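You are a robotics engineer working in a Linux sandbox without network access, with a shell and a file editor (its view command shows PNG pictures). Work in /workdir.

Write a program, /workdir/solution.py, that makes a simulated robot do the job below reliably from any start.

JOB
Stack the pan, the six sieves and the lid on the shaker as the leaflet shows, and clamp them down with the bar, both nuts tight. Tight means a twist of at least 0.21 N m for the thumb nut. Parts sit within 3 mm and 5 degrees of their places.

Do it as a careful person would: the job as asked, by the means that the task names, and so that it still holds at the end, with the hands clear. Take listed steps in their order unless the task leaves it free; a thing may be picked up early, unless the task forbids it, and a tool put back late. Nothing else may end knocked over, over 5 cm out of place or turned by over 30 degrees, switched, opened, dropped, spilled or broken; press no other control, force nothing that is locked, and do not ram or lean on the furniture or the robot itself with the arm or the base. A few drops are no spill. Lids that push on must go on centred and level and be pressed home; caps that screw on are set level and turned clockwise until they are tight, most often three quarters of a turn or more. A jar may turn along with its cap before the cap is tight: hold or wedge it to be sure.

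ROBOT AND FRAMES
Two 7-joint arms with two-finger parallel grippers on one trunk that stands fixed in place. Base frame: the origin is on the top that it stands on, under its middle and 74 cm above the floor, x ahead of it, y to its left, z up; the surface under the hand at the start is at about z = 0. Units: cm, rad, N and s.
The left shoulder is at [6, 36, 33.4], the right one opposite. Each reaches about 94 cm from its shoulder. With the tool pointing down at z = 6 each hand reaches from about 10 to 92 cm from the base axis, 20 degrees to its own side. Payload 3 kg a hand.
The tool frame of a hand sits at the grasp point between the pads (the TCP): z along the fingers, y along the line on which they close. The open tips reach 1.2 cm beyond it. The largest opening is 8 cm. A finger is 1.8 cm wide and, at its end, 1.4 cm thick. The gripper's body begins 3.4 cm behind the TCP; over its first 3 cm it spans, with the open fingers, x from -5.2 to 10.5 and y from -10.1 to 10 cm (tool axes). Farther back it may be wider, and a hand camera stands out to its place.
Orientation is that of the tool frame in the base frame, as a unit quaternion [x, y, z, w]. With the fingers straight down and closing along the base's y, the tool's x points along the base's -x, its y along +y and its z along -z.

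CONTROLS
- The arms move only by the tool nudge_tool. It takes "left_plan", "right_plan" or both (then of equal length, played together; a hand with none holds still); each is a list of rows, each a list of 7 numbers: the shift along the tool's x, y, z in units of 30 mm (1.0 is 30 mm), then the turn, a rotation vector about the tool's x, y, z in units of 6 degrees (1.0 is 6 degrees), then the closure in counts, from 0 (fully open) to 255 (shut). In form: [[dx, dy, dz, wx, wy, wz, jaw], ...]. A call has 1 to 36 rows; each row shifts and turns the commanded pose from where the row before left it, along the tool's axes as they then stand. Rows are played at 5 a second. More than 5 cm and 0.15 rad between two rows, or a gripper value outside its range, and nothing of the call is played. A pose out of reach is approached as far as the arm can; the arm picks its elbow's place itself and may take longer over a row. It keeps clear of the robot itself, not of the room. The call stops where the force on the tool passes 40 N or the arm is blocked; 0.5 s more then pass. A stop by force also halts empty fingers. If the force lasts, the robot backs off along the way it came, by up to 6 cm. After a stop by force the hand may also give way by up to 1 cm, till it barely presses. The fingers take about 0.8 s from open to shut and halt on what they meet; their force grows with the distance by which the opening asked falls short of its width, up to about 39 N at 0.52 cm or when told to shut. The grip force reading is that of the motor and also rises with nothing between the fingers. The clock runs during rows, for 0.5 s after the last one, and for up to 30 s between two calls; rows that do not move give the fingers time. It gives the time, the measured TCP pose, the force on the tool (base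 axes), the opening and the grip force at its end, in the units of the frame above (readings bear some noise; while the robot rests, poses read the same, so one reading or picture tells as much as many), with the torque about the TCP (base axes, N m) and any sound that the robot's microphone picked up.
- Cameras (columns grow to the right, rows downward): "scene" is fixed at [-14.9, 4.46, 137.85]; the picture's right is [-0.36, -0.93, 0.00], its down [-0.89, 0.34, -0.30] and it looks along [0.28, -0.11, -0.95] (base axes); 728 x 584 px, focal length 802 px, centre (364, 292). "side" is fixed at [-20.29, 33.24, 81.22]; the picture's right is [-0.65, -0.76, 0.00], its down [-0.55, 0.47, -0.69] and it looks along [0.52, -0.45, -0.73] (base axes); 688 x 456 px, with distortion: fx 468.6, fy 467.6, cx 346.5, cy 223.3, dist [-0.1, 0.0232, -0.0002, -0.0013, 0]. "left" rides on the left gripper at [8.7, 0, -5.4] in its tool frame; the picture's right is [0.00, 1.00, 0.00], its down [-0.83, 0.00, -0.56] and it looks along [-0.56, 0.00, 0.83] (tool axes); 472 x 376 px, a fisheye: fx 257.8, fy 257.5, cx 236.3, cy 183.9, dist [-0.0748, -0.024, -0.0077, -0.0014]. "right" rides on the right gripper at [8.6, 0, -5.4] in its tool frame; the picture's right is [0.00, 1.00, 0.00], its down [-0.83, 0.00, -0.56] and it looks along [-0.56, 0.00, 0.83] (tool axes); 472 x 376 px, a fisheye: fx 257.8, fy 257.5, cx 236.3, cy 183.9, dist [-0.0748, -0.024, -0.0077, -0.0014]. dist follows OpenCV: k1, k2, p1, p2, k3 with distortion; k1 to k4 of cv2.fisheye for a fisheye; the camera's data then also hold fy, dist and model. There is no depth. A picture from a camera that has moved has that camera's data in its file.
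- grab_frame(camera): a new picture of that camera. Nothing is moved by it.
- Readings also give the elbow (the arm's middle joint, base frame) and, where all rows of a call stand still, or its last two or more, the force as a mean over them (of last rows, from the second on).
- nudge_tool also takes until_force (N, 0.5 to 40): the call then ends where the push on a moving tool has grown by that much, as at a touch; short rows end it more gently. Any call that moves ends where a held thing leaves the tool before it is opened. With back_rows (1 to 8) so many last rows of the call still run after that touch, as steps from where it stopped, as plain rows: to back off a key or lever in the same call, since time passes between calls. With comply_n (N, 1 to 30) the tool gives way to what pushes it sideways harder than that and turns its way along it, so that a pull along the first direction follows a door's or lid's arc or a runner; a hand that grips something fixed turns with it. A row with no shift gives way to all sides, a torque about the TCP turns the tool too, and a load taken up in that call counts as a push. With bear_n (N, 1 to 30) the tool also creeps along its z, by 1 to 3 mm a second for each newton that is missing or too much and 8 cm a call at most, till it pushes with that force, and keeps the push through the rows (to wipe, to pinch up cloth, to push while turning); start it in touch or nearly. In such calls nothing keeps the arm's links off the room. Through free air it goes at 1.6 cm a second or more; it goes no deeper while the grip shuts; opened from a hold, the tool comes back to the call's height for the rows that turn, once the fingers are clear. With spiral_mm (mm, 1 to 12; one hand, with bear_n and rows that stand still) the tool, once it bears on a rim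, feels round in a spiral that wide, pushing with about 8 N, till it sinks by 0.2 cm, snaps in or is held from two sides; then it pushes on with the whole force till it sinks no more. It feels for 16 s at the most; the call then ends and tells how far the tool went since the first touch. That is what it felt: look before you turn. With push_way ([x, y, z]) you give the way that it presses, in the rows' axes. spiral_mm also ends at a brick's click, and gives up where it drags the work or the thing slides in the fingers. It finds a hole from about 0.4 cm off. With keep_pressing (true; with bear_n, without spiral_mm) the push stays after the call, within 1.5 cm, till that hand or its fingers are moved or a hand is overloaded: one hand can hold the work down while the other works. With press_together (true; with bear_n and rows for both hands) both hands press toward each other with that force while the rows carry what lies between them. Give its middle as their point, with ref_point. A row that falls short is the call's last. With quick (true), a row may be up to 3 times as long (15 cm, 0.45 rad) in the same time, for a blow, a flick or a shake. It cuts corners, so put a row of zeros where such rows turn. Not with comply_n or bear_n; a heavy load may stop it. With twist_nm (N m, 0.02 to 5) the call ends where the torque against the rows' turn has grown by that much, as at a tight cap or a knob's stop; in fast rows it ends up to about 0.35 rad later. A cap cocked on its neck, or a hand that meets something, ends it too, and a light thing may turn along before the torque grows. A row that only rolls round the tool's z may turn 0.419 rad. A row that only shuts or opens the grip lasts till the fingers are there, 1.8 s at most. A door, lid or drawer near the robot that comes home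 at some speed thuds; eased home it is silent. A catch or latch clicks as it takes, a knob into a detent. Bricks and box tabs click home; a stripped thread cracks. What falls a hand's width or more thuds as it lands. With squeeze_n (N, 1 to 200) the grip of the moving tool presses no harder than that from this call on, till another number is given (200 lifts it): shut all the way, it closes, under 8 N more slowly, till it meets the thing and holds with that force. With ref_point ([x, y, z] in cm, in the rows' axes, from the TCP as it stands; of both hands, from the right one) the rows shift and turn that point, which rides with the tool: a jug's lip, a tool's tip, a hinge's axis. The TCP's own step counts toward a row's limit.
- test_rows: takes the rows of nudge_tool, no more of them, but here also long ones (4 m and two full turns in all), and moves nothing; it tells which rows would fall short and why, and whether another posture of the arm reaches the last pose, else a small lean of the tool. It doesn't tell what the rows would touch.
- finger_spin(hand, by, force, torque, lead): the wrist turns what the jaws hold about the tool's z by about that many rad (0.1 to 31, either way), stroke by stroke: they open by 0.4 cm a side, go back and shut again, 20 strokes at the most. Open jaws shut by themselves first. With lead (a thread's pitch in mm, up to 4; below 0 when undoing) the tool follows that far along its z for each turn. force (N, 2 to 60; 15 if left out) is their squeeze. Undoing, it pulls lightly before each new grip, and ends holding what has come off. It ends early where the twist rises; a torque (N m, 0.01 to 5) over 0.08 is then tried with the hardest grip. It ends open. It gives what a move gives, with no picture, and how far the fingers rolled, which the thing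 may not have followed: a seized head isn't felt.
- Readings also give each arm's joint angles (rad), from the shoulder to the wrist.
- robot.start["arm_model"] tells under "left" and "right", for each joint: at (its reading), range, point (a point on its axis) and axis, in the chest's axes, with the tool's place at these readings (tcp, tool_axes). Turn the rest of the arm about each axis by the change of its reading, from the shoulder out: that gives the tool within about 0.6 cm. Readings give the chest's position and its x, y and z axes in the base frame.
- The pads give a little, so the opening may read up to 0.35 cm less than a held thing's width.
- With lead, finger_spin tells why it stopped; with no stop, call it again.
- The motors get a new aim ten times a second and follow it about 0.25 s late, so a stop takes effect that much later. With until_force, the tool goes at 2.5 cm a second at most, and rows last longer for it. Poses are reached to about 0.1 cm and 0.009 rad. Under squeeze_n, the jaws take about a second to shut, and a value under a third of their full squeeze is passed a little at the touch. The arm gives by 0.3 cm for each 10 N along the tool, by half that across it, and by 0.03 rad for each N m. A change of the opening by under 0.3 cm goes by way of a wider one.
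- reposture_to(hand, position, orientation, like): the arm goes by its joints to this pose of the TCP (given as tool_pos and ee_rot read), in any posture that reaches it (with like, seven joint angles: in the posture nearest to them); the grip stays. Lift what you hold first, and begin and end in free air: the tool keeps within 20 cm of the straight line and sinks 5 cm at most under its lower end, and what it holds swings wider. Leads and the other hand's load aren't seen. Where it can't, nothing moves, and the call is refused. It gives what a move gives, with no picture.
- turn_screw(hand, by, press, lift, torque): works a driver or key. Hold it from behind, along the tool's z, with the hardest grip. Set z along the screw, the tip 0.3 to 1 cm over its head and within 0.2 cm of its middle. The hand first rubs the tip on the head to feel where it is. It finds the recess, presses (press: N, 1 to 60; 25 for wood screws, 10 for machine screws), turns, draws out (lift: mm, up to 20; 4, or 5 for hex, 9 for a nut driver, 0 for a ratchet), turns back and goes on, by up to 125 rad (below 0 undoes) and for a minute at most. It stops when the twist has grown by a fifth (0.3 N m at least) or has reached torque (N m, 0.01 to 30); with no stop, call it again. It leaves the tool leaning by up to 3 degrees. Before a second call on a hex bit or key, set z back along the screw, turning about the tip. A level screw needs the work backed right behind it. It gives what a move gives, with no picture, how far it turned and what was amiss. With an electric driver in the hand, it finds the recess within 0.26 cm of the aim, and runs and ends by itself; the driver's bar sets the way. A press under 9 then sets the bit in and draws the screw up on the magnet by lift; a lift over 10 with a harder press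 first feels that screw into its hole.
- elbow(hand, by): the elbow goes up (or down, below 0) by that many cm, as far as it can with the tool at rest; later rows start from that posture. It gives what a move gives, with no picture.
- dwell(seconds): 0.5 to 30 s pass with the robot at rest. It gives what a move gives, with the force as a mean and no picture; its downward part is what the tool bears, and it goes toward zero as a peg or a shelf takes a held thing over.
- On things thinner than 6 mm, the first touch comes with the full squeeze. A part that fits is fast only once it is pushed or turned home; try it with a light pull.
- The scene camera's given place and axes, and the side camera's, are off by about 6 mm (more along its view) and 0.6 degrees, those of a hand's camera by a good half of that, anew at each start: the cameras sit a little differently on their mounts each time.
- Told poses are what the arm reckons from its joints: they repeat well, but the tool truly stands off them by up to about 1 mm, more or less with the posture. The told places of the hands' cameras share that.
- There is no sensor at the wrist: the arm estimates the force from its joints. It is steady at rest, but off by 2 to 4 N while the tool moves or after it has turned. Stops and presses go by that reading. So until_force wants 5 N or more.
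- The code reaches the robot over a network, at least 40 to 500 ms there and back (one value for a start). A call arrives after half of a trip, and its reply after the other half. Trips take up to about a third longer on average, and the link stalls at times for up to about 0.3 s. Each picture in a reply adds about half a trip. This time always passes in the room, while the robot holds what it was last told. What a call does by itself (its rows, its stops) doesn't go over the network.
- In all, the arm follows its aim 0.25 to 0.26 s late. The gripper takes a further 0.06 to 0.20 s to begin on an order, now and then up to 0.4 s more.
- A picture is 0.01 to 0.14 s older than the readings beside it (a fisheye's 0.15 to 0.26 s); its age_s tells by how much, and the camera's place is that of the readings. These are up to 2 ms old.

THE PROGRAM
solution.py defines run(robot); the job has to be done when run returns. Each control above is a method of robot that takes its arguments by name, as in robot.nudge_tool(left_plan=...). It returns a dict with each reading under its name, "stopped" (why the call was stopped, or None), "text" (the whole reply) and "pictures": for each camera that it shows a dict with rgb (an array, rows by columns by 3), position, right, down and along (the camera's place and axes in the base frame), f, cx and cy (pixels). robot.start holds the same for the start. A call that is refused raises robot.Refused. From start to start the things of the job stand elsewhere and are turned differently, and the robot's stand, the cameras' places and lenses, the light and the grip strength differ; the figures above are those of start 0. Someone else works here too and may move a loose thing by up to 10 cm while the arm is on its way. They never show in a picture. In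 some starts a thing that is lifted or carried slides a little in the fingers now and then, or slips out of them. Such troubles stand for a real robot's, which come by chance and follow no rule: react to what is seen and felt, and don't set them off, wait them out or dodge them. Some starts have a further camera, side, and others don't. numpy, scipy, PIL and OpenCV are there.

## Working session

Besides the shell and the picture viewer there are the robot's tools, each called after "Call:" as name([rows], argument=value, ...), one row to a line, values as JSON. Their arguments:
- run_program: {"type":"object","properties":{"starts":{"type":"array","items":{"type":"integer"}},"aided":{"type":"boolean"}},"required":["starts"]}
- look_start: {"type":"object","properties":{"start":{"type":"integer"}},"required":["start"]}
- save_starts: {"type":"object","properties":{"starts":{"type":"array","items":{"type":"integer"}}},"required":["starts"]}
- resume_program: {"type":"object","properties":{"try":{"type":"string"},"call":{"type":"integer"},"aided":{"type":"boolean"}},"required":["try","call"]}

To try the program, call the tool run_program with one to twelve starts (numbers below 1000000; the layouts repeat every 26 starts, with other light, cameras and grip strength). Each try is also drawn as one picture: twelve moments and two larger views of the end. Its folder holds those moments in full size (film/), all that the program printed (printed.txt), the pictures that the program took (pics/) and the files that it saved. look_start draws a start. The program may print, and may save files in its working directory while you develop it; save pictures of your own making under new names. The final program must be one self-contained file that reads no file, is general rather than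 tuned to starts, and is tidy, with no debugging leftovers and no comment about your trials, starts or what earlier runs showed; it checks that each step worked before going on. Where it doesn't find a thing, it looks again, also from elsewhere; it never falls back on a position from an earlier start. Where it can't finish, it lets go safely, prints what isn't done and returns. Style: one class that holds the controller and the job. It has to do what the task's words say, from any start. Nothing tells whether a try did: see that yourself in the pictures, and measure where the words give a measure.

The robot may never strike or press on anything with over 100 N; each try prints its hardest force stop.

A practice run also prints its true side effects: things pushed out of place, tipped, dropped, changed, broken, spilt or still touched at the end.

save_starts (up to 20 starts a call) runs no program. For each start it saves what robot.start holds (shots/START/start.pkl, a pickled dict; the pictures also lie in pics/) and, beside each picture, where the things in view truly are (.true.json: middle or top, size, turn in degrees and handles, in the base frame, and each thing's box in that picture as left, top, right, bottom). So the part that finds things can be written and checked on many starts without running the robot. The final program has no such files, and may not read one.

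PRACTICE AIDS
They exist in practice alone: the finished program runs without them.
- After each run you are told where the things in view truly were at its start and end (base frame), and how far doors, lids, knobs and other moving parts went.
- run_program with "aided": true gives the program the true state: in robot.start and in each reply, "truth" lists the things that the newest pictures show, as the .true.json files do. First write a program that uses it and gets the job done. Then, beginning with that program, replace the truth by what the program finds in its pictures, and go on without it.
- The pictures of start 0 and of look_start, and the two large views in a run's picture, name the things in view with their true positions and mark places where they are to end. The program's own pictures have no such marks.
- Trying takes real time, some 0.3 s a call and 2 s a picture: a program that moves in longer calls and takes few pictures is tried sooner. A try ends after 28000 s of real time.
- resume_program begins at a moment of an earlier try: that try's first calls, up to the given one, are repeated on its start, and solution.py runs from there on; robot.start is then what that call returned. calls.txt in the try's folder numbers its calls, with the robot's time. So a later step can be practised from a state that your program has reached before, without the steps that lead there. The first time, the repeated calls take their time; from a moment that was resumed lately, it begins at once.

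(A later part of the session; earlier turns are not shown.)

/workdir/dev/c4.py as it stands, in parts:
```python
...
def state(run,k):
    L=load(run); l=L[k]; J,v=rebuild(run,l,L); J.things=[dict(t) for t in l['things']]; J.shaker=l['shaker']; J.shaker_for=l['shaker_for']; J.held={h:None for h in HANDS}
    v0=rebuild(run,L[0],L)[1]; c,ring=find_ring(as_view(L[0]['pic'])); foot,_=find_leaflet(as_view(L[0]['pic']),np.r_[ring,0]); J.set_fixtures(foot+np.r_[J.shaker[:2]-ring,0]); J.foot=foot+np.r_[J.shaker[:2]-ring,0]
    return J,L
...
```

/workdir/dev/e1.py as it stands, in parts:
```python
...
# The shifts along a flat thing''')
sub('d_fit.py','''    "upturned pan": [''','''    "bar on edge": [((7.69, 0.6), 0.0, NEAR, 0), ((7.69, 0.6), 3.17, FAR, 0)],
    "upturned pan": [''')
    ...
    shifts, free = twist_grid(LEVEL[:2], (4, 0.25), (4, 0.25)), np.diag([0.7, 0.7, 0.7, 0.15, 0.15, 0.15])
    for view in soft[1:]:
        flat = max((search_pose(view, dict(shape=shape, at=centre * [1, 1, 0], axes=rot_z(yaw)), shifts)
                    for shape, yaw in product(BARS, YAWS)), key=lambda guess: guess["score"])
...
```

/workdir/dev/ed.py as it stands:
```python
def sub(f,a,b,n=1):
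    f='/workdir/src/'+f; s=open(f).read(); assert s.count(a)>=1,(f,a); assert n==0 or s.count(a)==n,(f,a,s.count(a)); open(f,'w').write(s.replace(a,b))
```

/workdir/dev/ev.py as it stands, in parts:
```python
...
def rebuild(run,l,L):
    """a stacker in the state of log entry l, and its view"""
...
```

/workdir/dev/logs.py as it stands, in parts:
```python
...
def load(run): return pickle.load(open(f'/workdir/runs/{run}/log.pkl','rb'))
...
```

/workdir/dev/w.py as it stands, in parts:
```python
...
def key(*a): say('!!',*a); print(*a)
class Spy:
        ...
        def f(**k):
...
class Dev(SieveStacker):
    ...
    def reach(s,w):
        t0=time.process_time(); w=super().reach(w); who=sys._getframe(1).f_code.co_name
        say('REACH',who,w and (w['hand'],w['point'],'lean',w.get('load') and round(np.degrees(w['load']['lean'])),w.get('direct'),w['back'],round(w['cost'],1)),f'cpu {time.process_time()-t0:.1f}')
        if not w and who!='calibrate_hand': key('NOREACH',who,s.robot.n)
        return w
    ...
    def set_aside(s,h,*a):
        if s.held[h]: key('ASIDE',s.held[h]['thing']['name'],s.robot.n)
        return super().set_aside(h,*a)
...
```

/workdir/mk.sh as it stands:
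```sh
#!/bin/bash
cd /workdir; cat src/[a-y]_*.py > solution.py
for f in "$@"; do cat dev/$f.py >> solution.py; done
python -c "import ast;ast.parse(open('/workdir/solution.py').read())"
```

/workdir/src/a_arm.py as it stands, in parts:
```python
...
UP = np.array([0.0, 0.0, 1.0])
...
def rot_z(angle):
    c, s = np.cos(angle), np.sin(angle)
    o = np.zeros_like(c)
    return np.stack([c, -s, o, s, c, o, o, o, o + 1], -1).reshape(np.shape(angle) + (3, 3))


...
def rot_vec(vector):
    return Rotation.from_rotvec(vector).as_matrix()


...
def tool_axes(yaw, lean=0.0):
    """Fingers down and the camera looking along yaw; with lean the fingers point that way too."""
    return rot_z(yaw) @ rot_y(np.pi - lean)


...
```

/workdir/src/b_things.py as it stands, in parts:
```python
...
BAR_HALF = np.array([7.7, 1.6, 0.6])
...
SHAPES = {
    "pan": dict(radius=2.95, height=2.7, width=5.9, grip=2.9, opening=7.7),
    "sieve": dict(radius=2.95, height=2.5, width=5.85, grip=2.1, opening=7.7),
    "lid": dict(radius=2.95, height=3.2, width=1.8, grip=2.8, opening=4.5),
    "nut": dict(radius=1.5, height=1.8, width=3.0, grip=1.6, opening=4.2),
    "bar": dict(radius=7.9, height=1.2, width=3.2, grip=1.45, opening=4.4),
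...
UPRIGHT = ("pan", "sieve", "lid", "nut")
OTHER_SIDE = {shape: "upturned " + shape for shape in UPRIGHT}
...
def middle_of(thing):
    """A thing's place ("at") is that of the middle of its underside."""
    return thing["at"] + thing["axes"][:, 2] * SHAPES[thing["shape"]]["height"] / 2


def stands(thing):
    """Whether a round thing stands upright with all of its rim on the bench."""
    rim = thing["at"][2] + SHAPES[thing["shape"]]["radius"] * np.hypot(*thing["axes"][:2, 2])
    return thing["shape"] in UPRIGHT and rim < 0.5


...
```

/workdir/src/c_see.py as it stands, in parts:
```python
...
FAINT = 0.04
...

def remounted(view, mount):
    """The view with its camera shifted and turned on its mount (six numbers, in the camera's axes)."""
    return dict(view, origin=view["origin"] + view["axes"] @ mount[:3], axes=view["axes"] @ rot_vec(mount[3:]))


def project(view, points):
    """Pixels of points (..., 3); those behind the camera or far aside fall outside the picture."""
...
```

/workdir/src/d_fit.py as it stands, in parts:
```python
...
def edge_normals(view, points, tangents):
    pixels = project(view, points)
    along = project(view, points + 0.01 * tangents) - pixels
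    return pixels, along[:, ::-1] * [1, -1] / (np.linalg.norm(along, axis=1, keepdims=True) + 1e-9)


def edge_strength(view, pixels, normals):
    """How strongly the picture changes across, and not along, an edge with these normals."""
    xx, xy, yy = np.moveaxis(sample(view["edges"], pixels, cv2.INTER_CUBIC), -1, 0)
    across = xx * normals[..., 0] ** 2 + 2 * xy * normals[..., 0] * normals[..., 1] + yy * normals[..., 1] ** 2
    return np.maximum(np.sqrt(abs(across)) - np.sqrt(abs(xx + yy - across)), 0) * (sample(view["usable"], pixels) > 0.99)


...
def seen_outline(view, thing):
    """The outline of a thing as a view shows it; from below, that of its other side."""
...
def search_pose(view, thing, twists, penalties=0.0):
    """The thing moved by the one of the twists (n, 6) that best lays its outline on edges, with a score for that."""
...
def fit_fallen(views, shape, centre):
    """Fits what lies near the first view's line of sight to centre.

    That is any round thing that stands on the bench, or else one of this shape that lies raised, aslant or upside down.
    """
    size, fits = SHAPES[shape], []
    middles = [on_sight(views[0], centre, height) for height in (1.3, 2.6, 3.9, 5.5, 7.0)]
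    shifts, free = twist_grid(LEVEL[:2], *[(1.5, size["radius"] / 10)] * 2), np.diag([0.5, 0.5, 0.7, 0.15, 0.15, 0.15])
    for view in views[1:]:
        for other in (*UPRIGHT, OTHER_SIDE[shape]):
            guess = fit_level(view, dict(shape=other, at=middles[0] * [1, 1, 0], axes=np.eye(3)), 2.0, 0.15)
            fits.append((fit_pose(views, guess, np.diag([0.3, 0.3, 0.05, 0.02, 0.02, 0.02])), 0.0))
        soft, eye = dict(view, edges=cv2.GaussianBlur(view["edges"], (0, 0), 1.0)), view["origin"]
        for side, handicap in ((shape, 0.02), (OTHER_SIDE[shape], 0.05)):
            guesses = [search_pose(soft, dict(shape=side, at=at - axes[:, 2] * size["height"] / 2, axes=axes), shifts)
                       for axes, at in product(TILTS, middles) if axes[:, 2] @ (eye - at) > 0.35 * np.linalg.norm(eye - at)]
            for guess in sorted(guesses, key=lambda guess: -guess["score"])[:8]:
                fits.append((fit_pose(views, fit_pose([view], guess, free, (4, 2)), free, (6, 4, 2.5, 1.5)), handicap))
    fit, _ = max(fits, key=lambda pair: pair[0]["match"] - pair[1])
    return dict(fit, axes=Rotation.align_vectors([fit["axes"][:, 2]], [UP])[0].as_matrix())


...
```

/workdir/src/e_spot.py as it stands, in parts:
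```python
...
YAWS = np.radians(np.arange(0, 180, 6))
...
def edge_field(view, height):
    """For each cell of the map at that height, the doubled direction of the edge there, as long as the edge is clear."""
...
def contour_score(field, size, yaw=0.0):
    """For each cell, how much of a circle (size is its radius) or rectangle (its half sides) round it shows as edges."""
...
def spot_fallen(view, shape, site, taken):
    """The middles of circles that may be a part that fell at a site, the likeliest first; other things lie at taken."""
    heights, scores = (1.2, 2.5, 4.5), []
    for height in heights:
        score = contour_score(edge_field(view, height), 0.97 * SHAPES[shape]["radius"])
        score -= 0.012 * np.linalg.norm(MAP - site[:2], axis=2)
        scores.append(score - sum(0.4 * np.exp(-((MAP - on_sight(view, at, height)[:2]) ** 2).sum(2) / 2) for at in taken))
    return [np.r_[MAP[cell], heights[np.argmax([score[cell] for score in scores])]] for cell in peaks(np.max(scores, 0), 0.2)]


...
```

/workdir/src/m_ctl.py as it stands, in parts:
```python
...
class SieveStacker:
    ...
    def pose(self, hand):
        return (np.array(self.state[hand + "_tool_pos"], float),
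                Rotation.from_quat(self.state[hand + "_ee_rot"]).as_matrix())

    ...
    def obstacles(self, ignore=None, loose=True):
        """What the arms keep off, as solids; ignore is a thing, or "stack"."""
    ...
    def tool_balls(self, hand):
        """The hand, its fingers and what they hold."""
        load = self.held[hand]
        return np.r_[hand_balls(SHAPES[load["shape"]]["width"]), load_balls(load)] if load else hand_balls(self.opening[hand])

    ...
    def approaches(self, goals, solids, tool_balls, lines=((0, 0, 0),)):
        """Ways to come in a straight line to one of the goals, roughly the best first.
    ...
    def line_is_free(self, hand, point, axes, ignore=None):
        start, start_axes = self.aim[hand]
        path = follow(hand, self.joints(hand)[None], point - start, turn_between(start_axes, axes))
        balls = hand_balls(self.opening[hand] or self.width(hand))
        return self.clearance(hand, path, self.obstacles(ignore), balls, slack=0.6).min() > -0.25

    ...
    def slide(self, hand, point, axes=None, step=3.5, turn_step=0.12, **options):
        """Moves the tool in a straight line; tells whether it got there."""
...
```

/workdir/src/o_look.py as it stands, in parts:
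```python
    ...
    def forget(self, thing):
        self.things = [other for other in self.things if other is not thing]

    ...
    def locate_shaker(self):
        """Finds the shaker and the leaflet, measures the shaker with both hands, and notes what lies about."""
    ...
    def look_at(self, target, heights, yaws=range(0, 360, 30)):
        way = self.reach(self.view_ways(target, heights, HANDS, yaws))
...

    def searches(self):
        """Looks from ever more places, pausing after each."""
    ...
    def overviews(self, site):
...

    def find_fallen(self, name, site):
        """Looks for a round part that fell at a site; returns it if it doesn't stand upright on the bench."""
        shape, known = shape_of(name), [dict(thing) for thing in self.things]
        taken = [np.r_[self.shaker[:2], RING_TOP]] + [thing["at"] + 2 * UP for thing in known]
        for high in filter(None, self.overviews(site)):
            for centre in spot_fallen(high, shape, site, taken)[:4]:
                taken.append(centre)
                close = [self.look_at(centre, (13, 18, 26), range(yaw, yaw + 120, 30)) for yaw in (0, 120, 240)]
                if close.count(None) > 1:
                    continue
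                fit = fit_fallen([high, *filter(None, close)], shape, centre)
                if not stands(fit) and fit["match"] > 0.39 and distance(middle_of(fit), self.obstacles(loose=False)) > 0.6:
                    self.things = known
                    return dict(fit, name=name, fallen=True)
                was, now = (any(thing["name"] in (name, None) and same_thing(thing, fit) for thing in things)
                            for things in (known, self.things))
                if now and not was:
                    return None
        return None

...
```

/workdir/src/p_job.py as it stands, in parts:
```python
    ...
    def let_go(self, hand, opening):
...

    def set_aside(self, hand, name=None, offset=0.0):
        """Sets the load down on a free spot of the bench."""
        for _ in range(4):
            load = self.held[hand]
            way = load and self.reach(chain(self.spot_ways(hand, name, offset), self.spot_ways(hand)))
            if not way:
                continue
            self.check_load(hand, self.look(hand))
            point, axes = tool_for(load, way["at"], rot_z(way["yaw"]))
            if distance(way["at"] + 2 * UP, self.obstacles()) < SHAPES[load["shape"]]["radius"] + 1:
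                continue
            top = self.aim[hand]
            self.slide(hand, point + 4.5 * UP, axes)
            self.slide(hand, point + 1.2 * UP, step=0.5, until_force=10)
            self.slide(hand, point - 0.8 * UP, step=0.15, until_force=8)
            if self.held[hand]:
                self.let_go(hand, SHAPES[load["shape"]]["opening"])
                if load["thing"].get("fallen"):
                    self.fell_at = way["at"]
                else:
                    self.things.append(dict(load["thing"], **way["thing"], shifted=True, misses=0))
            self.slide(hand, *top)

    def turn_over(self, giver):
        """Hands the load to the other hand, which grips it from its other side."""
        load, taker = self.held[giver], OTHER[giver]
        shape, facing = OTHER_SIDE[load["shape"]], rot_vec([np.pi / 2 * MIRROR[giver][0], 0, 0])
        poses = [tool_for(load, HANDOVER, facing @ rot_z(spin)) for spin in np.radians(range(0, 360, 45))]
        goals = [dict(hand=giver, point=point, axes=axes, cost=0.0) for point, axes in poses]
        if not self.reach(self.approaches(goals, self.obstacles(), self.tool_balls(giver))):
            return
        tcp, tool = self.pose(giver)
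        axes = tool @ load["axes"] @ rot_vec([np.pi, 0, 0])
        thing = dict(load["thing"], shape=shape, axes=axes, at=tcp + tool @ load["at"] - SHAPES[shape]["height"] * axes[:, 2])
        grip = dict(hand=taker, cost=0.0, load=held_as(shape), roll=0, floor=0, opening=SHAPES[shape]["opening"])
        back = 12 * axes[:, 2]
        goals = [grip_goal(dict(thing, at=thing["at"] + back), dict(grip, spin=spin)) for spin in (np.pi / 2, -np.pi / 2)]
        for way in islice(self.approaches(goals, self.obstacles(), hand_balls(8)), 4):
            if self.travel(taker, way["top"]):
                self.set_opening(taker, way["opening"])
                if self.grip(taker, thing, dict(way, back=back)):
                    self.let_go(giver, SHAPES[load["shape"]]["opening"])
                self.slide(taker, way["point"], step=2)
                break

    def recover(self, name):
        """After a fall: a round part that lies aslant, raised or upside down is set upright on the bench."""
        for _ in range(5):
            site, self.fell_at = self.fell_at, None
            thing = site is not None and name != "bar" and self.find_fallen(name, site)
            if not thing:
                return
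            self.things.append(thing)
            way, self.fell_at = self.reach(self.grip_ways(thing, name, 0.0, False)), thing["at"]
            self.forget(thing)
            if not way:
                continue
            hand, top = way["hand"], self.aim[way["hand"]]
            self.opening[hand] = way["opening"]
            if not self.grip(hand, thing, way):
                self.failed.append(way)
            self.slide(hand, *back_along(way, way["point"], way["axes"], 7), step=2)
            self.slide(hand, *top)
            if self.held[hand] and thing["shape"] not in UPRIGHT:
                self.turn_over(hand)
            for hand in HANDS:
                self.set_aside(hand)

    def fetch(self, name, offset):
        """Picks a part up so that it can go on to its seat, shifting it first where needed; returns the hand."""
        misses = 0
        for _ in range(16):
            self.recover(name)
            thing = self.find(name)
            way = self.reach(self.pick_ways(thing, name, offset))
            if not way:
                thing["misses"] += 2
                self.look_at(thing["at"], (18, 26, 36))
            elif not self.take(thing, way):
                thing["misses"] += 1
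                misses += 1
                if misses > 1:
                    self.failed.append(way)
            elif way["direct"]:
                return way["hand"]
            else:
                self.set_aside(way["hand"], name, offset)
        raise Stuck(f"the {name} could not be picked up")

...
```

```bash
cd /workdir/dev; cat >> e1.py <<'E'
sub('d_fit.py','search_pose(view, ','search_pose([view], ',0)
sub('p_job.py','search_pose(view, ','search_pose([view], ',0)
sub('d_fit.py','search_pose(soft, dict(shape=side','search_pose([soft], dict(shape=side')
sub('d_fit.py','''def search_pose([view], thing, twists, penalties=0.0):
    """The thing moved by the one of the twists (n, 6) that best lays its outline on edges, with a score for that."""
    points, tangents = (local @ thing["axes"].T for local in seen_outline(view, thing))
    _, normals = edge_normals(view, thing["at"] + points, tangents)
    tried = thing["at"] + twists[:, None, :3] + points @ np.swapaxes(rot_vec(twists[:, 3:]), 1, 2)
    strength = edge_strength(view, project(view, tried), normals)
    scores = (strength / (strength + FAINT)).mean(1) - penalties
''','''def search_pose(views, thing, twists, penalties=0.0):
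    """The thing moved by the one of the twists (n, 6) that best lays its outline on edges, with a score for that."""
    scores = np.zeros(len(twists)) - penalties
    for view in views:
        points, tangents = (local @ thing["axes"].T for local in seen_outline(view, thing))
        _, normals = edge_normals(view, thing["at"] + points, tangents)
        tried = thing["at"] + twists[:, None, :3] + points @ np.swapaxes(rot_vec(twists[:, 3:]), 1, 2)
        strength = edge_strength(view, project(view, tried), normals)
        scores += (strength / (strength + FAINT)).mean(1) / len(views)
''')
sub('d_fit.py','''soft, eye = dict(view, edges=cv2.GaussianBlur(view["edges"], (0, 0), 1.0)), view["origin"]''','''soft, eye = softened(view), view["origin"]''')
sub('c_see.py','''def remounted(''','''def softened(view):
    """The view with wider edges, for coarse searches."""
    return dict(view, edges=cv2.GaussianBlur(view["edges"], (0, 0), 1.0))


def remounted(''')
sub('e_spot.py','''    """The middles of circles that may be a part that fell at a site, the likeliest first; other things lie at taken."""
    heights, scores = (1.2, 2.5, 4.5), []
    for height in heights:
        score = contour_score(edge_field(view, height), 0.97 * SHAPES[shape]["radius"])
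''','''    """The middles of outlines that may be a part that fell at a site, the likeliest first; other things lie at taken."""
    heights, scores = (1.2, 2.5, 4.5), []
    bars = [((BAR_HALF[0], half), yaw) for half in (0.7, 1.2, 1.7) for yaw in YAWS]
    for height in heights:
        field = edge_field(view, height)
        score = np.max([contour_score(field, *contour)
                        for contour in (bars if shape == "bar" else [(0.97 * SHAPES[shape]["radius"], 0.0)])], 0)
''')
sub('o_look.py','''        """Looks for a round part that fell''','''        """Looks for a part that fell''')
sub('o_look.py','''                fit = fit_fallen([high, *filter(None, close)], shape, centre)
''','''                views = [high, *filter(None, close)]
                fit = fit_fallen_bar(views, centre) if shape == "bar" else fit_fallen(views, shape, centre)
''')
sub('o_look.py','''close = [self.look_at(centre, (13, 18, 26), range(yaw, yaw + 120, 30)) for yaw in (0, 120, 240)]''','''close = [self.look_at(centre, heights, range(yaw, yaw + 120, 30)) for yaw in (0, 120, 240)]''')
sub('o_look.py','''        for high in filter(None, self.overviews(site)):''','''        heights = (20, 26, 32) if shape == "bar" else (13, 18, 26)
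        for high in filter(None, self.overviews(site)):''')
sub('p_job.py','''        """After a fall: a round part that lies aslant, raised or upside down is set upright on the bench."""''','''        """After a fall: a part that lies aslant, raised or on another side is set upright on the bench."""''')
sub('p_job.py','''site is not None and name != "bar" and self.find_fallen''','''site is not None and self.find_fallen''')
sub('p_job.py','''if self.held[hand] and thing["shape"] not in UPRIGHT:''','''if self.held[hand] and OTHER_SIDE.get(thing["shape"]) in UPRIGHT:''')
sub('p_job.py','''                if load["thing"].get("fallen"):''','''                if load["shape"] == "bar on edge":
                    self.lay_flat(hand)
                if load["thing"].get("fallen"):''')
sub('p_job.py','''    def turn_over(''','''    def lay_flat(self, hand):
        """With the open fingers round the bar, which stands on its edge: tips it over to a free side."""
        point, axes = self.aim[hand]
        self.slide(hand, point + 1.2 * UP)
        for side in (axes[:, 1], -axes[:, 1]):
            if self.line_is_free(hand, point + 1.2 * UP + 3.5 * side, axes):
                self.slide(hand, point + 1.2 * UP + 3.5 * side, step=0.4, until_force=10)
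                break

    def turn_over(''')
sub('p_job.py','''                if misses > 1:
                    self.failed.append(way)
''','''                if misses > 1:
                    self.failed.append(way)
                if misses % 4 == 3 and self.fell_at is None:
                    self.forget(thing)
                    self.fell_at = thing["at"]
''')
E
python e1.py; cat > d27.py <<'E'
from c4 import *
run='047_start117'; L=load(run)
V={k:rebuild(run,L[k],L)[1] for k in range(53,len(L))}
for k in range(53,len(L)):
    if L[k]['tag']!='searches': print(k,L[k]['tag'],L[k]['cam'],V[k]['origin'].round(0),end=' | ')
print()
t0=time.time(); print(spot_fallen(V[53],'bar',np.array([48.3,40.1,26]),[np.array([31,16.5,5.9])])[:4],time.time()-t0)
print(spot_fallen(V[56],'bar',np.array([48.3,40.1,26]),[np.array([31,16.5,5.9])])[:4])
for ks in ((53,56,69),(53,56,69,70),(53,60,69)):
    t0=time.time(); f=fit_fallen_bar([V[k] for k in ks],np.array([48.,38,1.2])); print(f['shape'],middle_of(f),f['axes'][2],f['match'],time.time()-t0)
E
python d27.py
```

```text
56 take left [47. 32. 38.] | 60 take left [48. 48. 37.] | 64 take left [48. 41. 21.] | 65 examine left [49. 35. 13.] | 69 take left [49. 49. 36.] | 70 examine left [49. 49. 15.] | 74 take left [49. 32. 37.] | 75 examine left [49. 32. 16.] | 79 take left [49. 32. 36.] | 80 examine left [49. 32. 15.] | 81 take left [49. 49. 33.] | 82 examine left [49. 49. 12.] | 86 take left [49. 32. 37.] | 87 examine left [49. 32. 16.] | 91 take left [48. 48. 38.] | 92 examine left [48. 48. 17.] | 96 take left [48. 48. 38.] | 97 examine left [48. 48. 17.] | 101 take left [49. 34. 38.] | 102 examine left [49. 34. 17.] | 106 take left [48. 49. 35.] | 107 examine left [48. 49. 14.] | 111 take left [49. 50. 30.] | 112 examine left [49.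 50.  9.] | 116 take left [46. 47. 38.] | 120 take left [49. 49. 35.] | 121 examine left [49. 49. 13.] | 
[array([48.75, 38.25,  1.2 ]), array([59.  , 35.25,  4.5 ]), array([67.5, 37.5,  1.2])] 8.273653268814087
[array([48.25, 38.25,  2.5 ]), array([71.75, 45.5 ,  4.5 ]), array([60.25, 35.75,  1.2 ]), array([64.5 , 36.25,  1.2 ])]
bar on edge [48.15 37.65  2.45] [0.02 0.   1.  ] 0.7649894425475608 5.242036581039429
bar on edge [48.29 38.03  2.09] [ 0.05 -0.06  1.  ] 0.7155154792860041 9.135260820388794
bar on edge [48.19 37.64  2.37] [ 0.02 -0.01  1.  ] 0.7226548650192973 5.531141996383667
```

```bash
cd /workdir/dev; cat > e2.py <<'E'
from ed import sub
sub('d_fit.py','''    for view in soft[1:]:
        flat''','''    for view in soft:
        flat''')
sub('o_look.py','''                if close.count(None) > 1:
                    continue
                views = [high, *filter(None, close)]
                fit = fit_fallen_bar(views, centre) if shape == "bar" else fit_fallen(views, shape, centre)
''','''                close = [view for view in close if view]
                if len(close) < 2:
                    continue
                fit = fit_fallen_bar(close, centre) if shape == "bar" else fit_fallen([high, *close], shape, centre)
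''')
E
python e2.py; cat >> w.py <<'E'
_fb=fit_fallen_bar
def fit_fallen_bar(views,centre):
    fit=_fb(views,centre); mid=middle_of(fit)
    T=[t for l in LOG[-4:] for t in l['truth'] or [] if t['name']=='clamp bar']; t=T and T[-1]
    key('FALLEN','ok' if stands(fit) else 'WRONG',fit['shape'],mid.round(1),'pitch/roll',np.degrees(np.arcsin(fit['axes'][2,:2])).round(),round(fit['match'],2),'pic',len(LOG),*(('TRUE',(t['centre']-mid).round(1),t.get('tilt')) if t else ()))
    return fit
E
cat > bardrop.py <<'E'

def PREP(J):
    """drop the bar onto / next to other things, then let the program recover and fetch it"""
    g=np.random.default_rng(int(J.state['pictures']['scene']['rgb'].sum()))
    def run():
        J.locate_shaker()
        try:
            hand=J.fetch('bar',0.)
            while J.state['clock']<1100:
                others=[t for t in J.things if t['shape'] in('nut','rest','sieve') and 20<t['at'][0]<50 and abs(t['at'][1])<45]
                others+=[t for t in others if t['shape']=='rest']*4+[dict(name='shaker',at=np.r_[J.shaker[:2],0]+[0,s*12,0]) for s in(1,-1)]
                for _ in range(8):
                    t=others[g.integers(len(others))]; at=t['at']*[1,1,0]+g.uniform(1,5)*rot_z(g.uniform(0,6.28))[:,0]+g.uniform(9,24)*UP
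                    roll=g.choice([0,.5,-.5,.9,-.9])
                    goals=[dict(hand=hand,point=at,axes=tool_axes(y,g.choice([0,0,.3,-.3]))@rot_vec([roll,0,0]),cost=g.uniform(0,2)) for y in np.radians(range(0,360,45))]
                    if J.reach(J.approaches(goals,J.obstacles(),J.tool_balls(hand))) or not J.held[hand]: break
                if J.held[hand]:
                    J.let_go(hand,8.0); J.fell_at=J.pose(hand)[0]
                key('\n== LET FALL',J.fell_at.round(1),'on',t['name'],'roll',roll,J.robot.n)
                hand=J.fetch('bar',0.)
            J.set_aside(hand)
        except Stuck as e: key('STUCK',e)
    J.run=run
E
cd ..; ./mk.sh w bardrop
```

```text
(no output)
```

Call:
run_program(starts=[13,3,7,20], aided=true)

```text
start 13: the program ran to its end; ended at 1361 s after 404 calls; force stops 0; side effects: sv rest was pushed out of place; sv bar was dropped, not set down; picture: runs/048_start13/film.png
truly, at the start (base frame, cm): catch pan middle [32.5, -21.0, 1.4], turned 61.0 degrees; purple sieve middle [16.8, 22.0, 1.3], turned 84.0 degrees; blue sieve middle [43.6, 56.2, 1.3], turned -149.0 degrees; green sieve middle [11.3, -6.2, 1.3], turned 84.0 degrees; yellow sieve middle [20.3, 58.6, 1.3], turned -7.0 degrees; orange sieve middle [30.5, 42.1, 1.3], turned -24.0 degrees; red sieve middle [14.5, 10.1, 1.3], turned -126.0 degrees; sieve lid middle [27.4, -5.7, 1.6], turned 50.0 degrees; clamp bar middle [48.4, 35.4, 0.6], turned -89.0 degrees; thumb nut middle [48.8, -17.4, 0.9], turned -132.0 degrees; thumb nut middle [21.9, -15.2, 0.9], turned 49.0 degrees; leaflet middle [62.0, 14.3, 13.3], turned -91.0 degrees; bar rest middle [43.0, 40.0, 0.7], turned -90.0 degrees
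truly, at the end (base frame, cm): catch pan middle [32.5, -21.0, 1.4], turned 61.0 degrees; purple sieve middle [16.8, 22.0, 1.3], turned 84.0 degrees; blue sieve middle [43.6, 56.2, 1.3], turned -149.0 degrees; green sieve middle [11.3, -6.2, 1.3], turned 84.0 degrees; yellow sieve middle [20.3, 58.6, 1.3], turned -7.0 degrees; orange sieve middle [26.3, 36.1, 1.3], turned -63.0 degrees; red sieve middle [14.5, 10.1, 1.3], turned -126.0 degrees; sieve lid middle [27.4, -5.7, 1.6], turned 50.0 degrees; clamp bar middle [41.0, -3.5, 0.6], turned -30.0 degrees; thumb nut middle [48.8, -17.4, 0.9], turned -132.0 degrees; thumb nut middle [21.9, -15.2, 0.9], turned 49.0 degrees; leaflet middle [62.0, 14.3, 13.3], turned -91.0 degrees; iron powder tin middle [65.0, -28.5, 4.5], turned -96.0 degrees; bar rest middle [41.3, 29.4, 0.7], turned -146.0 degrees
/roll [-0. -1.] 0.79 pic 20 TRUE [0.  0.2 0. ] 0
ASIDE bar 83
DROP 101 nudge [41.03, -3.3, 10.46]
The bar slipped out of the right hand.
NOTAKE bar 101; FALLEN WRONG bar [41.9 -3.5  0.7] pitch/roll [-0.  7.] 0.68 pic 29 TRUE [-0.  -0.1 -0.1] 0
ASIDE bar 117
FALLEN WRONG bar on edge [41.3 -3.5  0.6] pitch/roll [-0. 54.] 0.8 pic 34 TRUE [-0.3 -0.   0. ] 0
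NOREACH recover 133
FALLEN WRONG bar on edge [41.3 -3.5  0.6] pitch/roll [-0. 52.] 0.7 pic 38 TRUE [-0.3  0.  -0. ] 0
NOREACH recover 143
FALLEN WRONG bar on edge [41.  -3.3  0.6] pitch/roll [-0. 51.] 0.69 pic 42 TRUE [ 0.  -0.2  0. ] 0
NOREACH recover 153
FALLEN WRONG bar on edge [41.3 -3.5  0.6] pitch/roll [ 0. 54.] 0.74 pic 46 TRUE [-0.3  0.  -0. ] 0
NOREACH recover 163
SOUND 181 ['heard: thud']

== LET FALL [41.6 42.3 23. ] on rest roll -0.9 181
FALLEN WRONG bar [40.9 48.3  0.7] pitch/roll [ 0. -3.] 0.69 pic 55 TRUE [-0.2  0.  -0.1] 180
ASIDE bar 200
FALLEN WRONG bar on edge [41.3 -3.5  0.6] pitch/roll [ 0. 51.] 0.7 pic 60 TRUE [-0.2  0.  -0. ] 180
NOREACH recover 216
FALLEN WRONG bar on edge [41.4 -3.5  0.6] pitch/roll [-0. 51.] 0.71 pic 64 TRUE [-0.3  0.  -0. ] 180
NOREACH recover 226
FALLEN WRONG bar on edge [41.3 -3.5  0.6] pitch/roll [-0. 50.] 0.72 pic 68 TRUE [-0.2  0.  -0. ] 180
NOREACH recover 236
FALLEN WRONG bar on edge [41.4 -3.5  0.6] pitch/roll [ 0. 53.] 0.74 pic 72 TRUE [-0.3  0.   0. ] 180
NOREACH recover 246
SOUND 264 ['heard: thud']

== LET FALL [40.2 27.  20.5] on rest roll 0.5 264
FALLEN WRONG bar [43.  29.9  1.2] pitch/roll [-0. -0.] 0.6 pic 81 TRUE [-0.1 -0.  -0.1] 180
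ASIDE bar 283
SLID bar 285 [0.07 0.   0.43] [ 0.  4. -0.]
FALLEN WRONG bar on edge [41.3 -3.   0.2] pitch/roll [ -0. -49.] 0.69 pic 86
NOREACH recover 299
FALLEN ok bar [41.2 -3.3  0.6] pitch/roll [-1. -1.] 0.7 pic 90
SOUND 321 ['heard: thud']

== LET FALL [ 45.7 -14.3  21.9] on nut roll -0.9 321
FALLEN WRONG bar [37.8 -4.6  0.6] pitch/roll [-0. -5.] 0.69 pic 96 TRUE [ 0. -0. -0.] 0
ASIDE bar 336
FALLEN WRONG bar on edge [41.4 -3.5  0.6] pitch/roll [-0. 53.] 0.7 pic 101 TRUE [-0.3  0.   0. ] 0
NOREACH recover 352
FALLEN WRONG bar on edge [41.  -3.3  0.6] pitch/roll [-0. 54.] 0.76 pic 105 TRUE [ 0.1 -0.2 -0. ] 0
NOREACH recover 362
FALLEN WRONG bar on edge [41.4 -3.5  0.6] pitch/roll [ 0. 52.] 0.73 pic 109 TRUE [-0.3  0.   0. ] 0
NOREACH recover 372
FALLEN WRONG bar on edge [41.4 -3.6  0.7] pitch/roll [-1. 53.] 0.74 pic 113 TRUE [-0.3  0.1 -0.1] 0
NOREACH recover 382
ASIDE bar 397
clock 1361 calls 404 pics 119 cpu 659

start 3: the program ran to its end; ended at 3088 s after 756 calls; force stops 0; side effects: sv bar was dropped, not set down; picture: runs/048_start3/film.png
truly, at the start (base frame, cm): catch pan middle [28.7, -29.4, 1.4], turned 22.0 degrees; purple sieve middle [17.2, 9.0, 1.3], turned -44.0 degrees; blue sieve middle [27.0, 31.1, 1.3], turned 97.0 degrees; green sieve middle [44.3, -38.2, 1.3], turned 101.0 degrees; yellow sieve middle [44.6, 9.3, 1.3], turned -92.0 degrees; orange sieve middle [27.8, 21.1, 1.3], turned 76.0 degrees; red sieve middle [45.1, -16.9, 1.3], turned 66.0 degrees; sieve lid middle [17.5, -22.1, 1.6], turned 105.0 degrees; clamp bar middle [41.8, 35.7, 0.6], turned 151.0 degrees; thumb nut middle [18.7, -8.8, 0.9], turned -78.0 degrees; thumb nut middle [43.4, -4.7, 0.9], turned -52.0 degrees; leaflet middle [61.5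, -11.2, 13.3], turned -87.0 degrees
truly, at the end (base frame, cm): 
 recover 450
NOREACH look_at 453
NOREACH look_at 453
NOREACH look_at 458
FALLEN WRONG bar on edge [-9.4 16.2  3.3] pitch/roll [ 3. -1.] 0.44 pic 110 TRUE [54.4 20.2 -2.7] 180
NOREACH fetch 469
NOREACH look_at 469
FALLEN WRONG bar on edge [-7.7 22.5  1. ] pitch/roll [ 1. 23.] 0.44 pic 114 TRUE [52.7 13.9 -0.4] 180
LIMIT 492
FALLEN WRONG bar on edge [-0.8 29.   0.8] pitch/roll [-2. -9.] 0.52 pic 118 TRUE [45.8  7.4 -0.2] 180
NOREACH recover 515
NOREACH look_at 533
FALLEN WRONG bar on edge [-1.  29.1  1. ] pitch/roll [1. 9.] 0.49 pic 121 TRUE [46.   7.3 -0.4] 180
NOREACH recover 533
NOREACH look_at 546
FALLEN WRONG bar on edge [-0.9 28.9  1.1] pitch/roll [1. 6.] 0.51 pic 124 TRUE [45.9  7.5 -0.5] 180
NOREACH recover 546
NOREACH look_at 551
FALLEN WRONG bar on edge [-0.5 29.   0.8] pitch/roll [-3. -8.] 0.56 pic 127 TRUE [45.5  7.4 -0.2] 180
NOREACH recover 554
NOREACH fetch 554
NOREACH look_at 554
NOREACH look_at 557
NOREACH look_at 557
NOREACH look_at 562
FALLEN WRONG bar on edge [-8.7 18.5  2.1] pitch/roll [-3. -1.] 0.47 pic 131 TRUE [53.7 17.9 -1.5] 180
NOREACH look_at 580
FALLEN WRONG bar on edge [-8.1 19.2  1.1] pitch/roll [-1.  1.] 0.46 pic 134 TRUE [53.1 17.2 -0.5] 180
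NOREACH look_at 616
FALLEN WRONG bar on edge [ 0.2 28.8  0.7] pitch/roll [-1. -9.] 0.53 pic 137 TRUE [44.8  7.6 -0.1] 180
NOREACH recover 616
NOREACH look_at 633
FALLEN WRONG bar on edge [-0.7 28.8  1.4] pitch/roll [ 0. 14.] 0.53 pic 140 TRUE [45.7  7.6 -0.8] 180
NOREACH recover 633
NOREACH look_at 646
FALLEN WRONG bar on edge [-0.7 28.7  1.5] pitch/roll [-0. 14.] 0.51 pic 143 TRUE [45.7  7.7 -0.9] 180
NOREACH recover 646
DRAG bar 657 [45.15 36.26  0.01] [7. 0. 0.] [52.19 36.3   0.01] lean -0.25
NOTAKE bar 659; NOREACH look_at 676
FALLEN WRONG bar on edge [-1.2 29.   0.7] pitch/roll [ 0. -4.] 0.5 pic 148 TRUE [52.7  7.3 -0.1] 180
NOREACH recover 676
NOREACH look_at 689
FALLEN WRONG bar on edge [-1.4 28.7  1.4] pitch/roll [-5.  0.] 0.57 pic 151 TRUE [52.9  7.6 -0.8] 180
NOREACH recover 689
NOREACH look_at 698
NOREACH look_at 698
NOREACH look_at 698
NOREACH look_at 698
NOREACH look_at 698
NOREACH look_at 698
NOREACH look_at 698
NOREACH look_at 698
NOREACH look_at 698
NOREACH look_at 698
NOREACH look_at 698
NOREACH look_at 708
NOREACH look_at 713
NOREACH look_at 713
NOREACH look_at 713
NOREACH look_at 713
NOREACH look_at 718
NOREACH look_at 718
FALLEN WRONG bar [21.2 12.5  2.1] pitch/roll [ -2. -17.] 0.18 pic 159 TRUE [30.3 23.8 -1.5] 180
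ASIDE bar 748
clock 3088 calls 756 pics 162 cpu 1695

start 7: the program ran to its end; ended at 1133 s after 383 calls; force stops 0; side effects: sv rest was pushed out of place; sv bar was dropped, not set down; picture: runs/048_start7/film.png
truly, at the start (base frame, cm): catch pan middle [17.3, -26.7, 1.4], turned -8.0 degrees; purple sieve middle [3.9, 16.9, 1.3], turned 28.0 degrees; blue sieve middle [45.6, 20.6, 1.3], turned 163.0 degrees; green sieve middle [15.4, 0.7, 1.3], turned 30.0 degrees; yellow sieve middle [29.3, 23.6, 1.3], turned 23.0 degrees; orange sieve middle [17.2, 12.5, 1.3], turned 7.0 degrees; red sieve middle [23.3, -10.7, 1.3], turned 53.0 degrees; sieve lid middle [49.9, -21.1, 1.6], turned 88.0 degrees; clamp bar middle [45.5, 36.0, 1.8], turned 81.0 degrees; thumb nut middle [36.4, -8.7, 0.9], turned 19.0 degrees; thumb nut middle [39.8, -16.6, 0.9], turned 70.0 degrees; leaflet middle [61.9, 6.5, 13.3], turned -90.0 degrees
truly, at the end (base frame, cm): 

== LET FALL [18.8 -9.5 17.3] on red roll 0.5 54
FALLEN ok bar [20.  -7.6  0.6] pitch/roll [-0. -3.] 0.76 pic 19 TRUE [ 0.1  0.1 -0. ] 0
SOUND 79 ['heard: thud']

== LET FALL [42.9 35.5 17.6] on rest roll 0.5 79
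FALLEN WRONG bar [44.4 33.5  2.1] pitch/roll [-10.  -1.] 0.69 pic 25 TRUE [ 0.1  0.1 -0.1] 10
ASIDE bar 95
FALLEN WRONG bar [ 36.9 -29.5   0.7] pitch/roll [-0.  3.] 0.83 pic 30 TRUE [ 0.1  0.  -0.1] 0
ASIDE bar 119
FALLEN ok bar [ 36.9 -29.6   0.7] pitch/roll [0. 1.] 0.8 pic 35 TRUE [-0.   0.1 -0.1] 0

== LET FALL [30.5 -8.8 12. ] on shaker roll -0.9 148
FALLEN ok bar [28.9 -7.6  0.7] pitch/roll [-0.  1.] 0.74 pic 41 TRUE [ 0.   0.  -0.1] 180
ASIDE bar 173
NOTAKE bar 189; NOTAKE bar 195; 
== LET FALL [44.8 30.4 10.5] on rest roll -0.9 209
FALLEN ok bar [46.6 32.4  0.6] pitch/roll [-0. -1.] 0.86 pic 53 TRUE [ 0.  0. -0.] 0

== LET FALL [40.4 34.6 14.1] on rest roll -0.5 234
FALLEN ok bar [38.6 31.8  0.7] pitch/roll [-1. -1.] 0.79 pic 59 TRUE [ 0.   0.1 -0.1] 0
NOREACH run 260
SOUND 262 ['heard: thud']

== LET FALL [38.9 26.1 13.8] on rest roll 0.5 262
FALLEN WRONG bar on edge [39.6 26.3  3. ] pitch/roll [10.  9.] 0.66 pic 65 TRUE [-0.  0.  0.] 82
ASIDE bar 279
FALLEN WRONG bar on edge [ 37.  -27.8   0.9] pitch/roll [-0. 51.] 0.83 pic 70 TRUE [-0.   0.  -0.3] 180
NOREACH recover 305
FALLEN WRONG bar on edge [ 37.1 -27.8   0.8] pitch/roll [-0. 52.] 0.77 pic 74 TRUE [-0.1 -0.  -0.2] 180
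NOREACH recover 321
FALLEN WRONG bar [ 37.  -28.    0.7] pitch/roll [ -0. -12.] 0.72 pic 78 TRUE [-0.   0.2 -0.1] 180
ASIDE bar 343
FALLEN ok bar [ 37.  -29.6   0.6] pitch/roll [ 0. -1.] 0.87 pic 83 TRUE [-0.1  0.  -0. ] 180
ASIDE bar 376
clock 1133 calls 383 pics 86 cpu 459

start 20: the program ran to its end; ended at 1121 s after 392 calls; force stops 0; side effects: sv bar was dropped, not set down; picture: runs/048_start20/film.png
truly, at the start (base frame, cm): catch pan middle [29.2, -34.0, 1.4], turned 120.0 degrees; purple sieve middle [24.7, 38.2, 1.3], turned -124.0 degrees; blue sieve middle [44.5, 12.3, 1.3], turned 77.0 degrees; green sieve middle [16.6, 3.3, 1.3], turned 164.0 degrees; yellow sieve middle [27.8, 26.3, 1.3], turned -180.0 degrees; orange sieve middle [16.0, 16.1, 1.3], turned 148.0 degrees; red sieve middle [25.9, -15.5, 1.3], turned -65.0 degrees; sieve lid middle [35.3, -9.5, 1.6], turned -68.0 degrees; clamp bar middle [40.1, 28.9, 2.0], turned -54.0 degrees; thumb nut middle [45.8, -9.1, 0.9], turned 39.0 degrees; thumb nut middle [39.4, -18.3, 0.9], turned -122.0 degrees; leaflet middle [61.9, 1.6, 13.3], turned -89.0 degrees; bar rest middle [40.1, 28.9, 0.7], turned -54.0 degrees
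truly, at the end (base frame, cm): catch pan middle [29.2, -34.0, 1.4], turned 120.0 degrees; purple sieve middle [23.5, 37.4, 1.3], turned -131.0 degrees; blue sieve middle [44.5, 12.3, 1.3], turned 77.0 degrees; green sieve middle [16.6, 3.3, 1.3], turned 164.0 degrees; yellow sieve middle [27.1, 26.3, 1.3], turned 177.0 degrees; orange sieve middle [16.0, 16.1, 1.3], turned 148.0 degrees; red sieve middle [26.0, -15.9, 1.3], turned -64.0 degrees; sieve lid middle [35.4, -9.8, 1.6], turned -68.0 degrees; clamp bar middle [49.0, 34.6, 0.6], turned 150.0 degrees; thumb nut middle [45.8, -9.1, 0.9], turned 39.0 degrees; thumb nut middle [43.2, -22.3, 0.9], turned -105.0 degrees; bar rest middle [32.8, 26.8, 0.7], turned -97.0 degrees; leaflet middle [61.9, 1.6, 13.3], turned -89.0 degrees
NOREACH run 47

== LET FALL [23.5 36.7 13.3] on purple roll -0.5 49
FALLEN WRONG bar [24.6 39.   3. ] pitch/roll [ 0. -2.] 0.74 pic 19 TRUE [-0.   0.   0.1] 0
ASIDE bar 71
FALLEN ok bar [ 45.  -29.5   0.6] pitch/roll [-0. -1.] 0.8 pic 25 TRUE [-0.1 -0.   0. ] 0
SOUND 105 ['heard: thud']

== LET FALL [26.3 39.1 19.4] on purple roll 0.5 105
FALLEN ok bar [26.5 41.4  0.5] pitch/roll [-0. -3.] 0.73 pic 31 TRUE [0.  0.  0.1] 0
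ASIDE bar 131

== LET FALL [29.  23.5 11.3] on yellow roll -0.5 153
FALLEN WRONG bar [26.9 24.9  3.1] pitch/roll [-0. -1.] 0.77 pic 40 TRUE [-0.   0.1  0. ] 0
ASIDE bar 170
FALLEN ok bar [ 45.1 -29.5   0.6] pitch/roll [-0. -0.] 0.83 pic 45 TRUE [-0. -0. -0.] 0
SOUND 201 ['heard: thud']

== LET FALL [42.4 26.8 17.8] on rest roll -0.5 201
FALLEN WRONG bar [36.9 27.3  1.5] pitch/roll [6. 7.] 0.71 pic 51 TRUE [-0.1  0.1 -0. ] 8
ASIDE bar 217
FALLEN ok bar [ 45.1 -29.5   0.6] pitch/roll [-0. -0.] 0.83 pic 56 TRUE [-0.  0.  0.] 0

== LET FALL [ 37.4 -15.8  16.4] on nut roll 0.5 247
FALLEN ok bar [ 40.  -18.6   0.6] pitch/roll [-0.  0.] 0.83 pic 62 TRUE [-0.1  0.1 -0. ] 0

== LET FALL [27.4 -6.9 23.4] on shaker roll 0.9 271
FALLEN ok bar [ 23.9 -11.9   0.6] pitch/roll [-0. -1.] 0.78 pic 68 TRUE [0.1 0.1 0. ] 180
ASIDE bar 293
SOUND 317 ['heard: thud']

== LET FALL [28.5 -5.3 17.5] on shaker roll 0.5 317
FALLEN ok bar [ 26.  -10.2   0.6] pitch/roll [-0.  3.] 0.75 pic 77 TRUE [0.1 0.1 0. ] 180
ASIDE bar 344
SOUND 365 ['heard: thud']

== LET FALL [39.6 30.9 22.1] on rest roll 0.0 365
FALLEN ok bar [43.9 32.6  0.6] pitch/roll [-0.  0.] 0.81 pic 86
ASIDE bar 385
clock 1121 calls 392 pics 89 cpu 448
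```

```bash
cd /workdir; grep -v 'NOREACH look_at' runs/048_start3/printed.txt | cut -c1-170 | head -50; echo; head -20 runs/048_start13/printed.txt | cut -c1-170
```

```text
NOREACH run 53

== LET FALL [46.8 -6.   9.3] on nut roll -0.5 56
FALLEN ok bar [45.5 -5.2  0.6] pitch/roll [-0.  3.] 0.82 pic 19 TRUE [-0.   0.2 -0. ] 0
ASIDE bar 76
SOUND 96 ['heard: thud']

== LET FALL [42.2 17.4 18.8] on rest roll 0.9 96
FALLEN WRONG bar [42.1 18.6  1.6] pitch/roll [-5. 13.] 0.77 pic 28 TRUE [-0.1  0.1 -0. ] 12
ASIDE bar 112
SLID bar 114 [-0.17  0.    0.63] [ 0. -6. -0.]
FALLEN ok bar [44.9 36.3  0.6] pitch/roll [ 0. -2.] 0.82 pic 33 TRUE [-0.1  0.2 -0. ] 0
SOUND 143 ['heard: thud']

== LET FALL [ 28.7 -13.4  20.9] on shaker roll -0.5 143
FALLEN ok bar [ 29.8 -18.9   0.6] pitch/roll [0. 3.] 0.84 pic 39 TRUE [ 0.   0.1 -0. ] 0

== LET FALL [23.6 31.6 21.8] on blue roll 0.9 172
FALLEN WRONG bar on edge [15.7 23.   0.7] pitch/roll [ -1. -22.] 0.88 pic 44 TRUE [-0.3 -0.2 -0.1] 180
NOREACH recover 180
FALLEN WRONG bar on edge [15.3 23.2 -0.1] pitch/roll [ -3. -28.] 0.91 pic 47 TRUE [ 0.1 -0.4  0.7] 180
NOREACH recover 188
FALLEN WRONG bar [15.4 22.9  0.6] pitch/roll [-0. -7.] 0.75 pic 51 TRUE [-0.  -0.1  0. ] 180
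NOREACH recover 201
FALLEN WRONG bar on edge [15.6 23.   0.4] pitch/roll [ -1. -24.] 0.9 pic 54 TRUE [-0.2 -0.2  0.2] 180
NOREACH recover 207
FALLEN WRONG bar on edge [15.6 23.   0.4] pitch/roll [ -0. -24.] 0.89 pic 57 TRUE [-0.2 -0.2  0.2] 180
NOREACH recover 215
ASIDE bar 231
FALLEN WRONG bar on edge [25.2 -2.9  4.4] pitch/roll [-0.  7.] 0.66 pic 66 TRUE [19.8 39.3 -3.8] 180
FALLEN WRONG bar on edge [-7.5 23.   0.5] pitch/roll [ 1. 33.] 0.46 pic 71 TRUE [52.5 13.4  0.1] 180
NOREACH recover 280
FALLEN WRONG bar on edge [-10.5  24.5   0.6] pitch/roll [  0. -30.] 0.6 pic 77 TRUE [55.5 11.9 -0. ] 180
NOREACH recover 305
FALLEN WRONG bar on edge [ 1.  28.7  1. ] pitch/roll [-3. -7.] 0.55 pic 80 TRUE [44.   7.7 -0.4] 180
NOREACH recover 317
FALLEN WRONG bar on edge [-0.1 28.9  0.9] pitch/roll [-1. -5.] 0.46 pic 84 TRUE [45.1  7.5 -0.3] 180
NOREACH recover 336
FALLEN WRONG bar on edge [-0.5 29.1 -0.3] pitch/roll [  0. -36.] 0.47 pic 88 TRUE [45.5  7.3  0.9] 180
NOREACH recover 360
NOREACH fetch 360
FALLEN WRONG bar on edge [-0.9 29.1  0.6] pitch/roll [-1. -9.] 0.51 pic 93 TRUE [45.9  7.3 -0. ] 180
NOREACH recover 391
FALLEN WRONG bar on edge [-1.1 29.1  0.7] pitch/roll [-1. -5.] 0.49 pic 97 TRUE [46.1  7.3 -0.1] 180
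NOREACH recover 419
FALLEN WRONG bar on edge [-0.4 28.9  0.8] pitch/roll [-3. -6.] 0.56 pic 100 TRUE [45.4  7.5 -0.2] 180
NOREACH recover 432
FALLEN WRONG bar on edge [-0.4 29.   0.8] pitch/roll [ -2. -10.] 0.56 pic 106 TRUE [45.4  7.4 -0.2] 180
NOREACH recover 450
FALLEN WRONG bar on edge [-9.4 16.2  3.3] pitch/roll [ 3. -1.] 0.44 pic 110 TRUE [54.4 20.2 -2.7] 180

ASIDE bar 43

== LET FALL [ 22.8 -10.4  13.5] on nut roll 0.0 63
FALLEN ok bar [ 23.4 -11.2   0.6] pitch/roll [-0. -1.] 0.79 pic 20 TRUE [0.  0.2 0. ] 0
ASIDE bar 83
DROP 101 nudge [41.03, -3.3, 10.46]
The bar slipped out of the right hand.
NOTAKE bar 101; FALLEN WRONG bar [41.9 -3.5  0.7] pitch/roll [-0.  7.] 0.68 pic 29 TRUE [-0.  -0.1 -0.1] 0
ASIDE bar 117
FALLEN WRONG bar on edge [41.3 -3.5  0.6] pitch/roll [-0. 54.] 0.8 pic 34 TRUE [-0.3 -0.   0. ] 0
NOREACH recover 133
FALLEN WRONG bar on edge [41.3 -3.5  0.6] pitch/roll [-0. 52.] 0.7 pic 38 TRUE [-0.3  0.  -0. ] 0
NOREACH recover 143
FALLEN WRONG bar on edge [41.  -3.3  0.6] pitch/roll [-0. 51.] 0.69 pic 42 TRUE [ 0.  -0.2  0. ] 0
NOREACH recover 153
FALLEN WRONG bar on edge [41.3 -3.5  0.6] pitch/roll [ 0. 54.] 0.74 pic 46 TRUE [-0.3  0.  -0. ] 0
NOREACH recover 163
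SOUND 181 ['heard: thud']

== LET FALL [41.6 42.3 23. ] on rest roll -0.9 181
```

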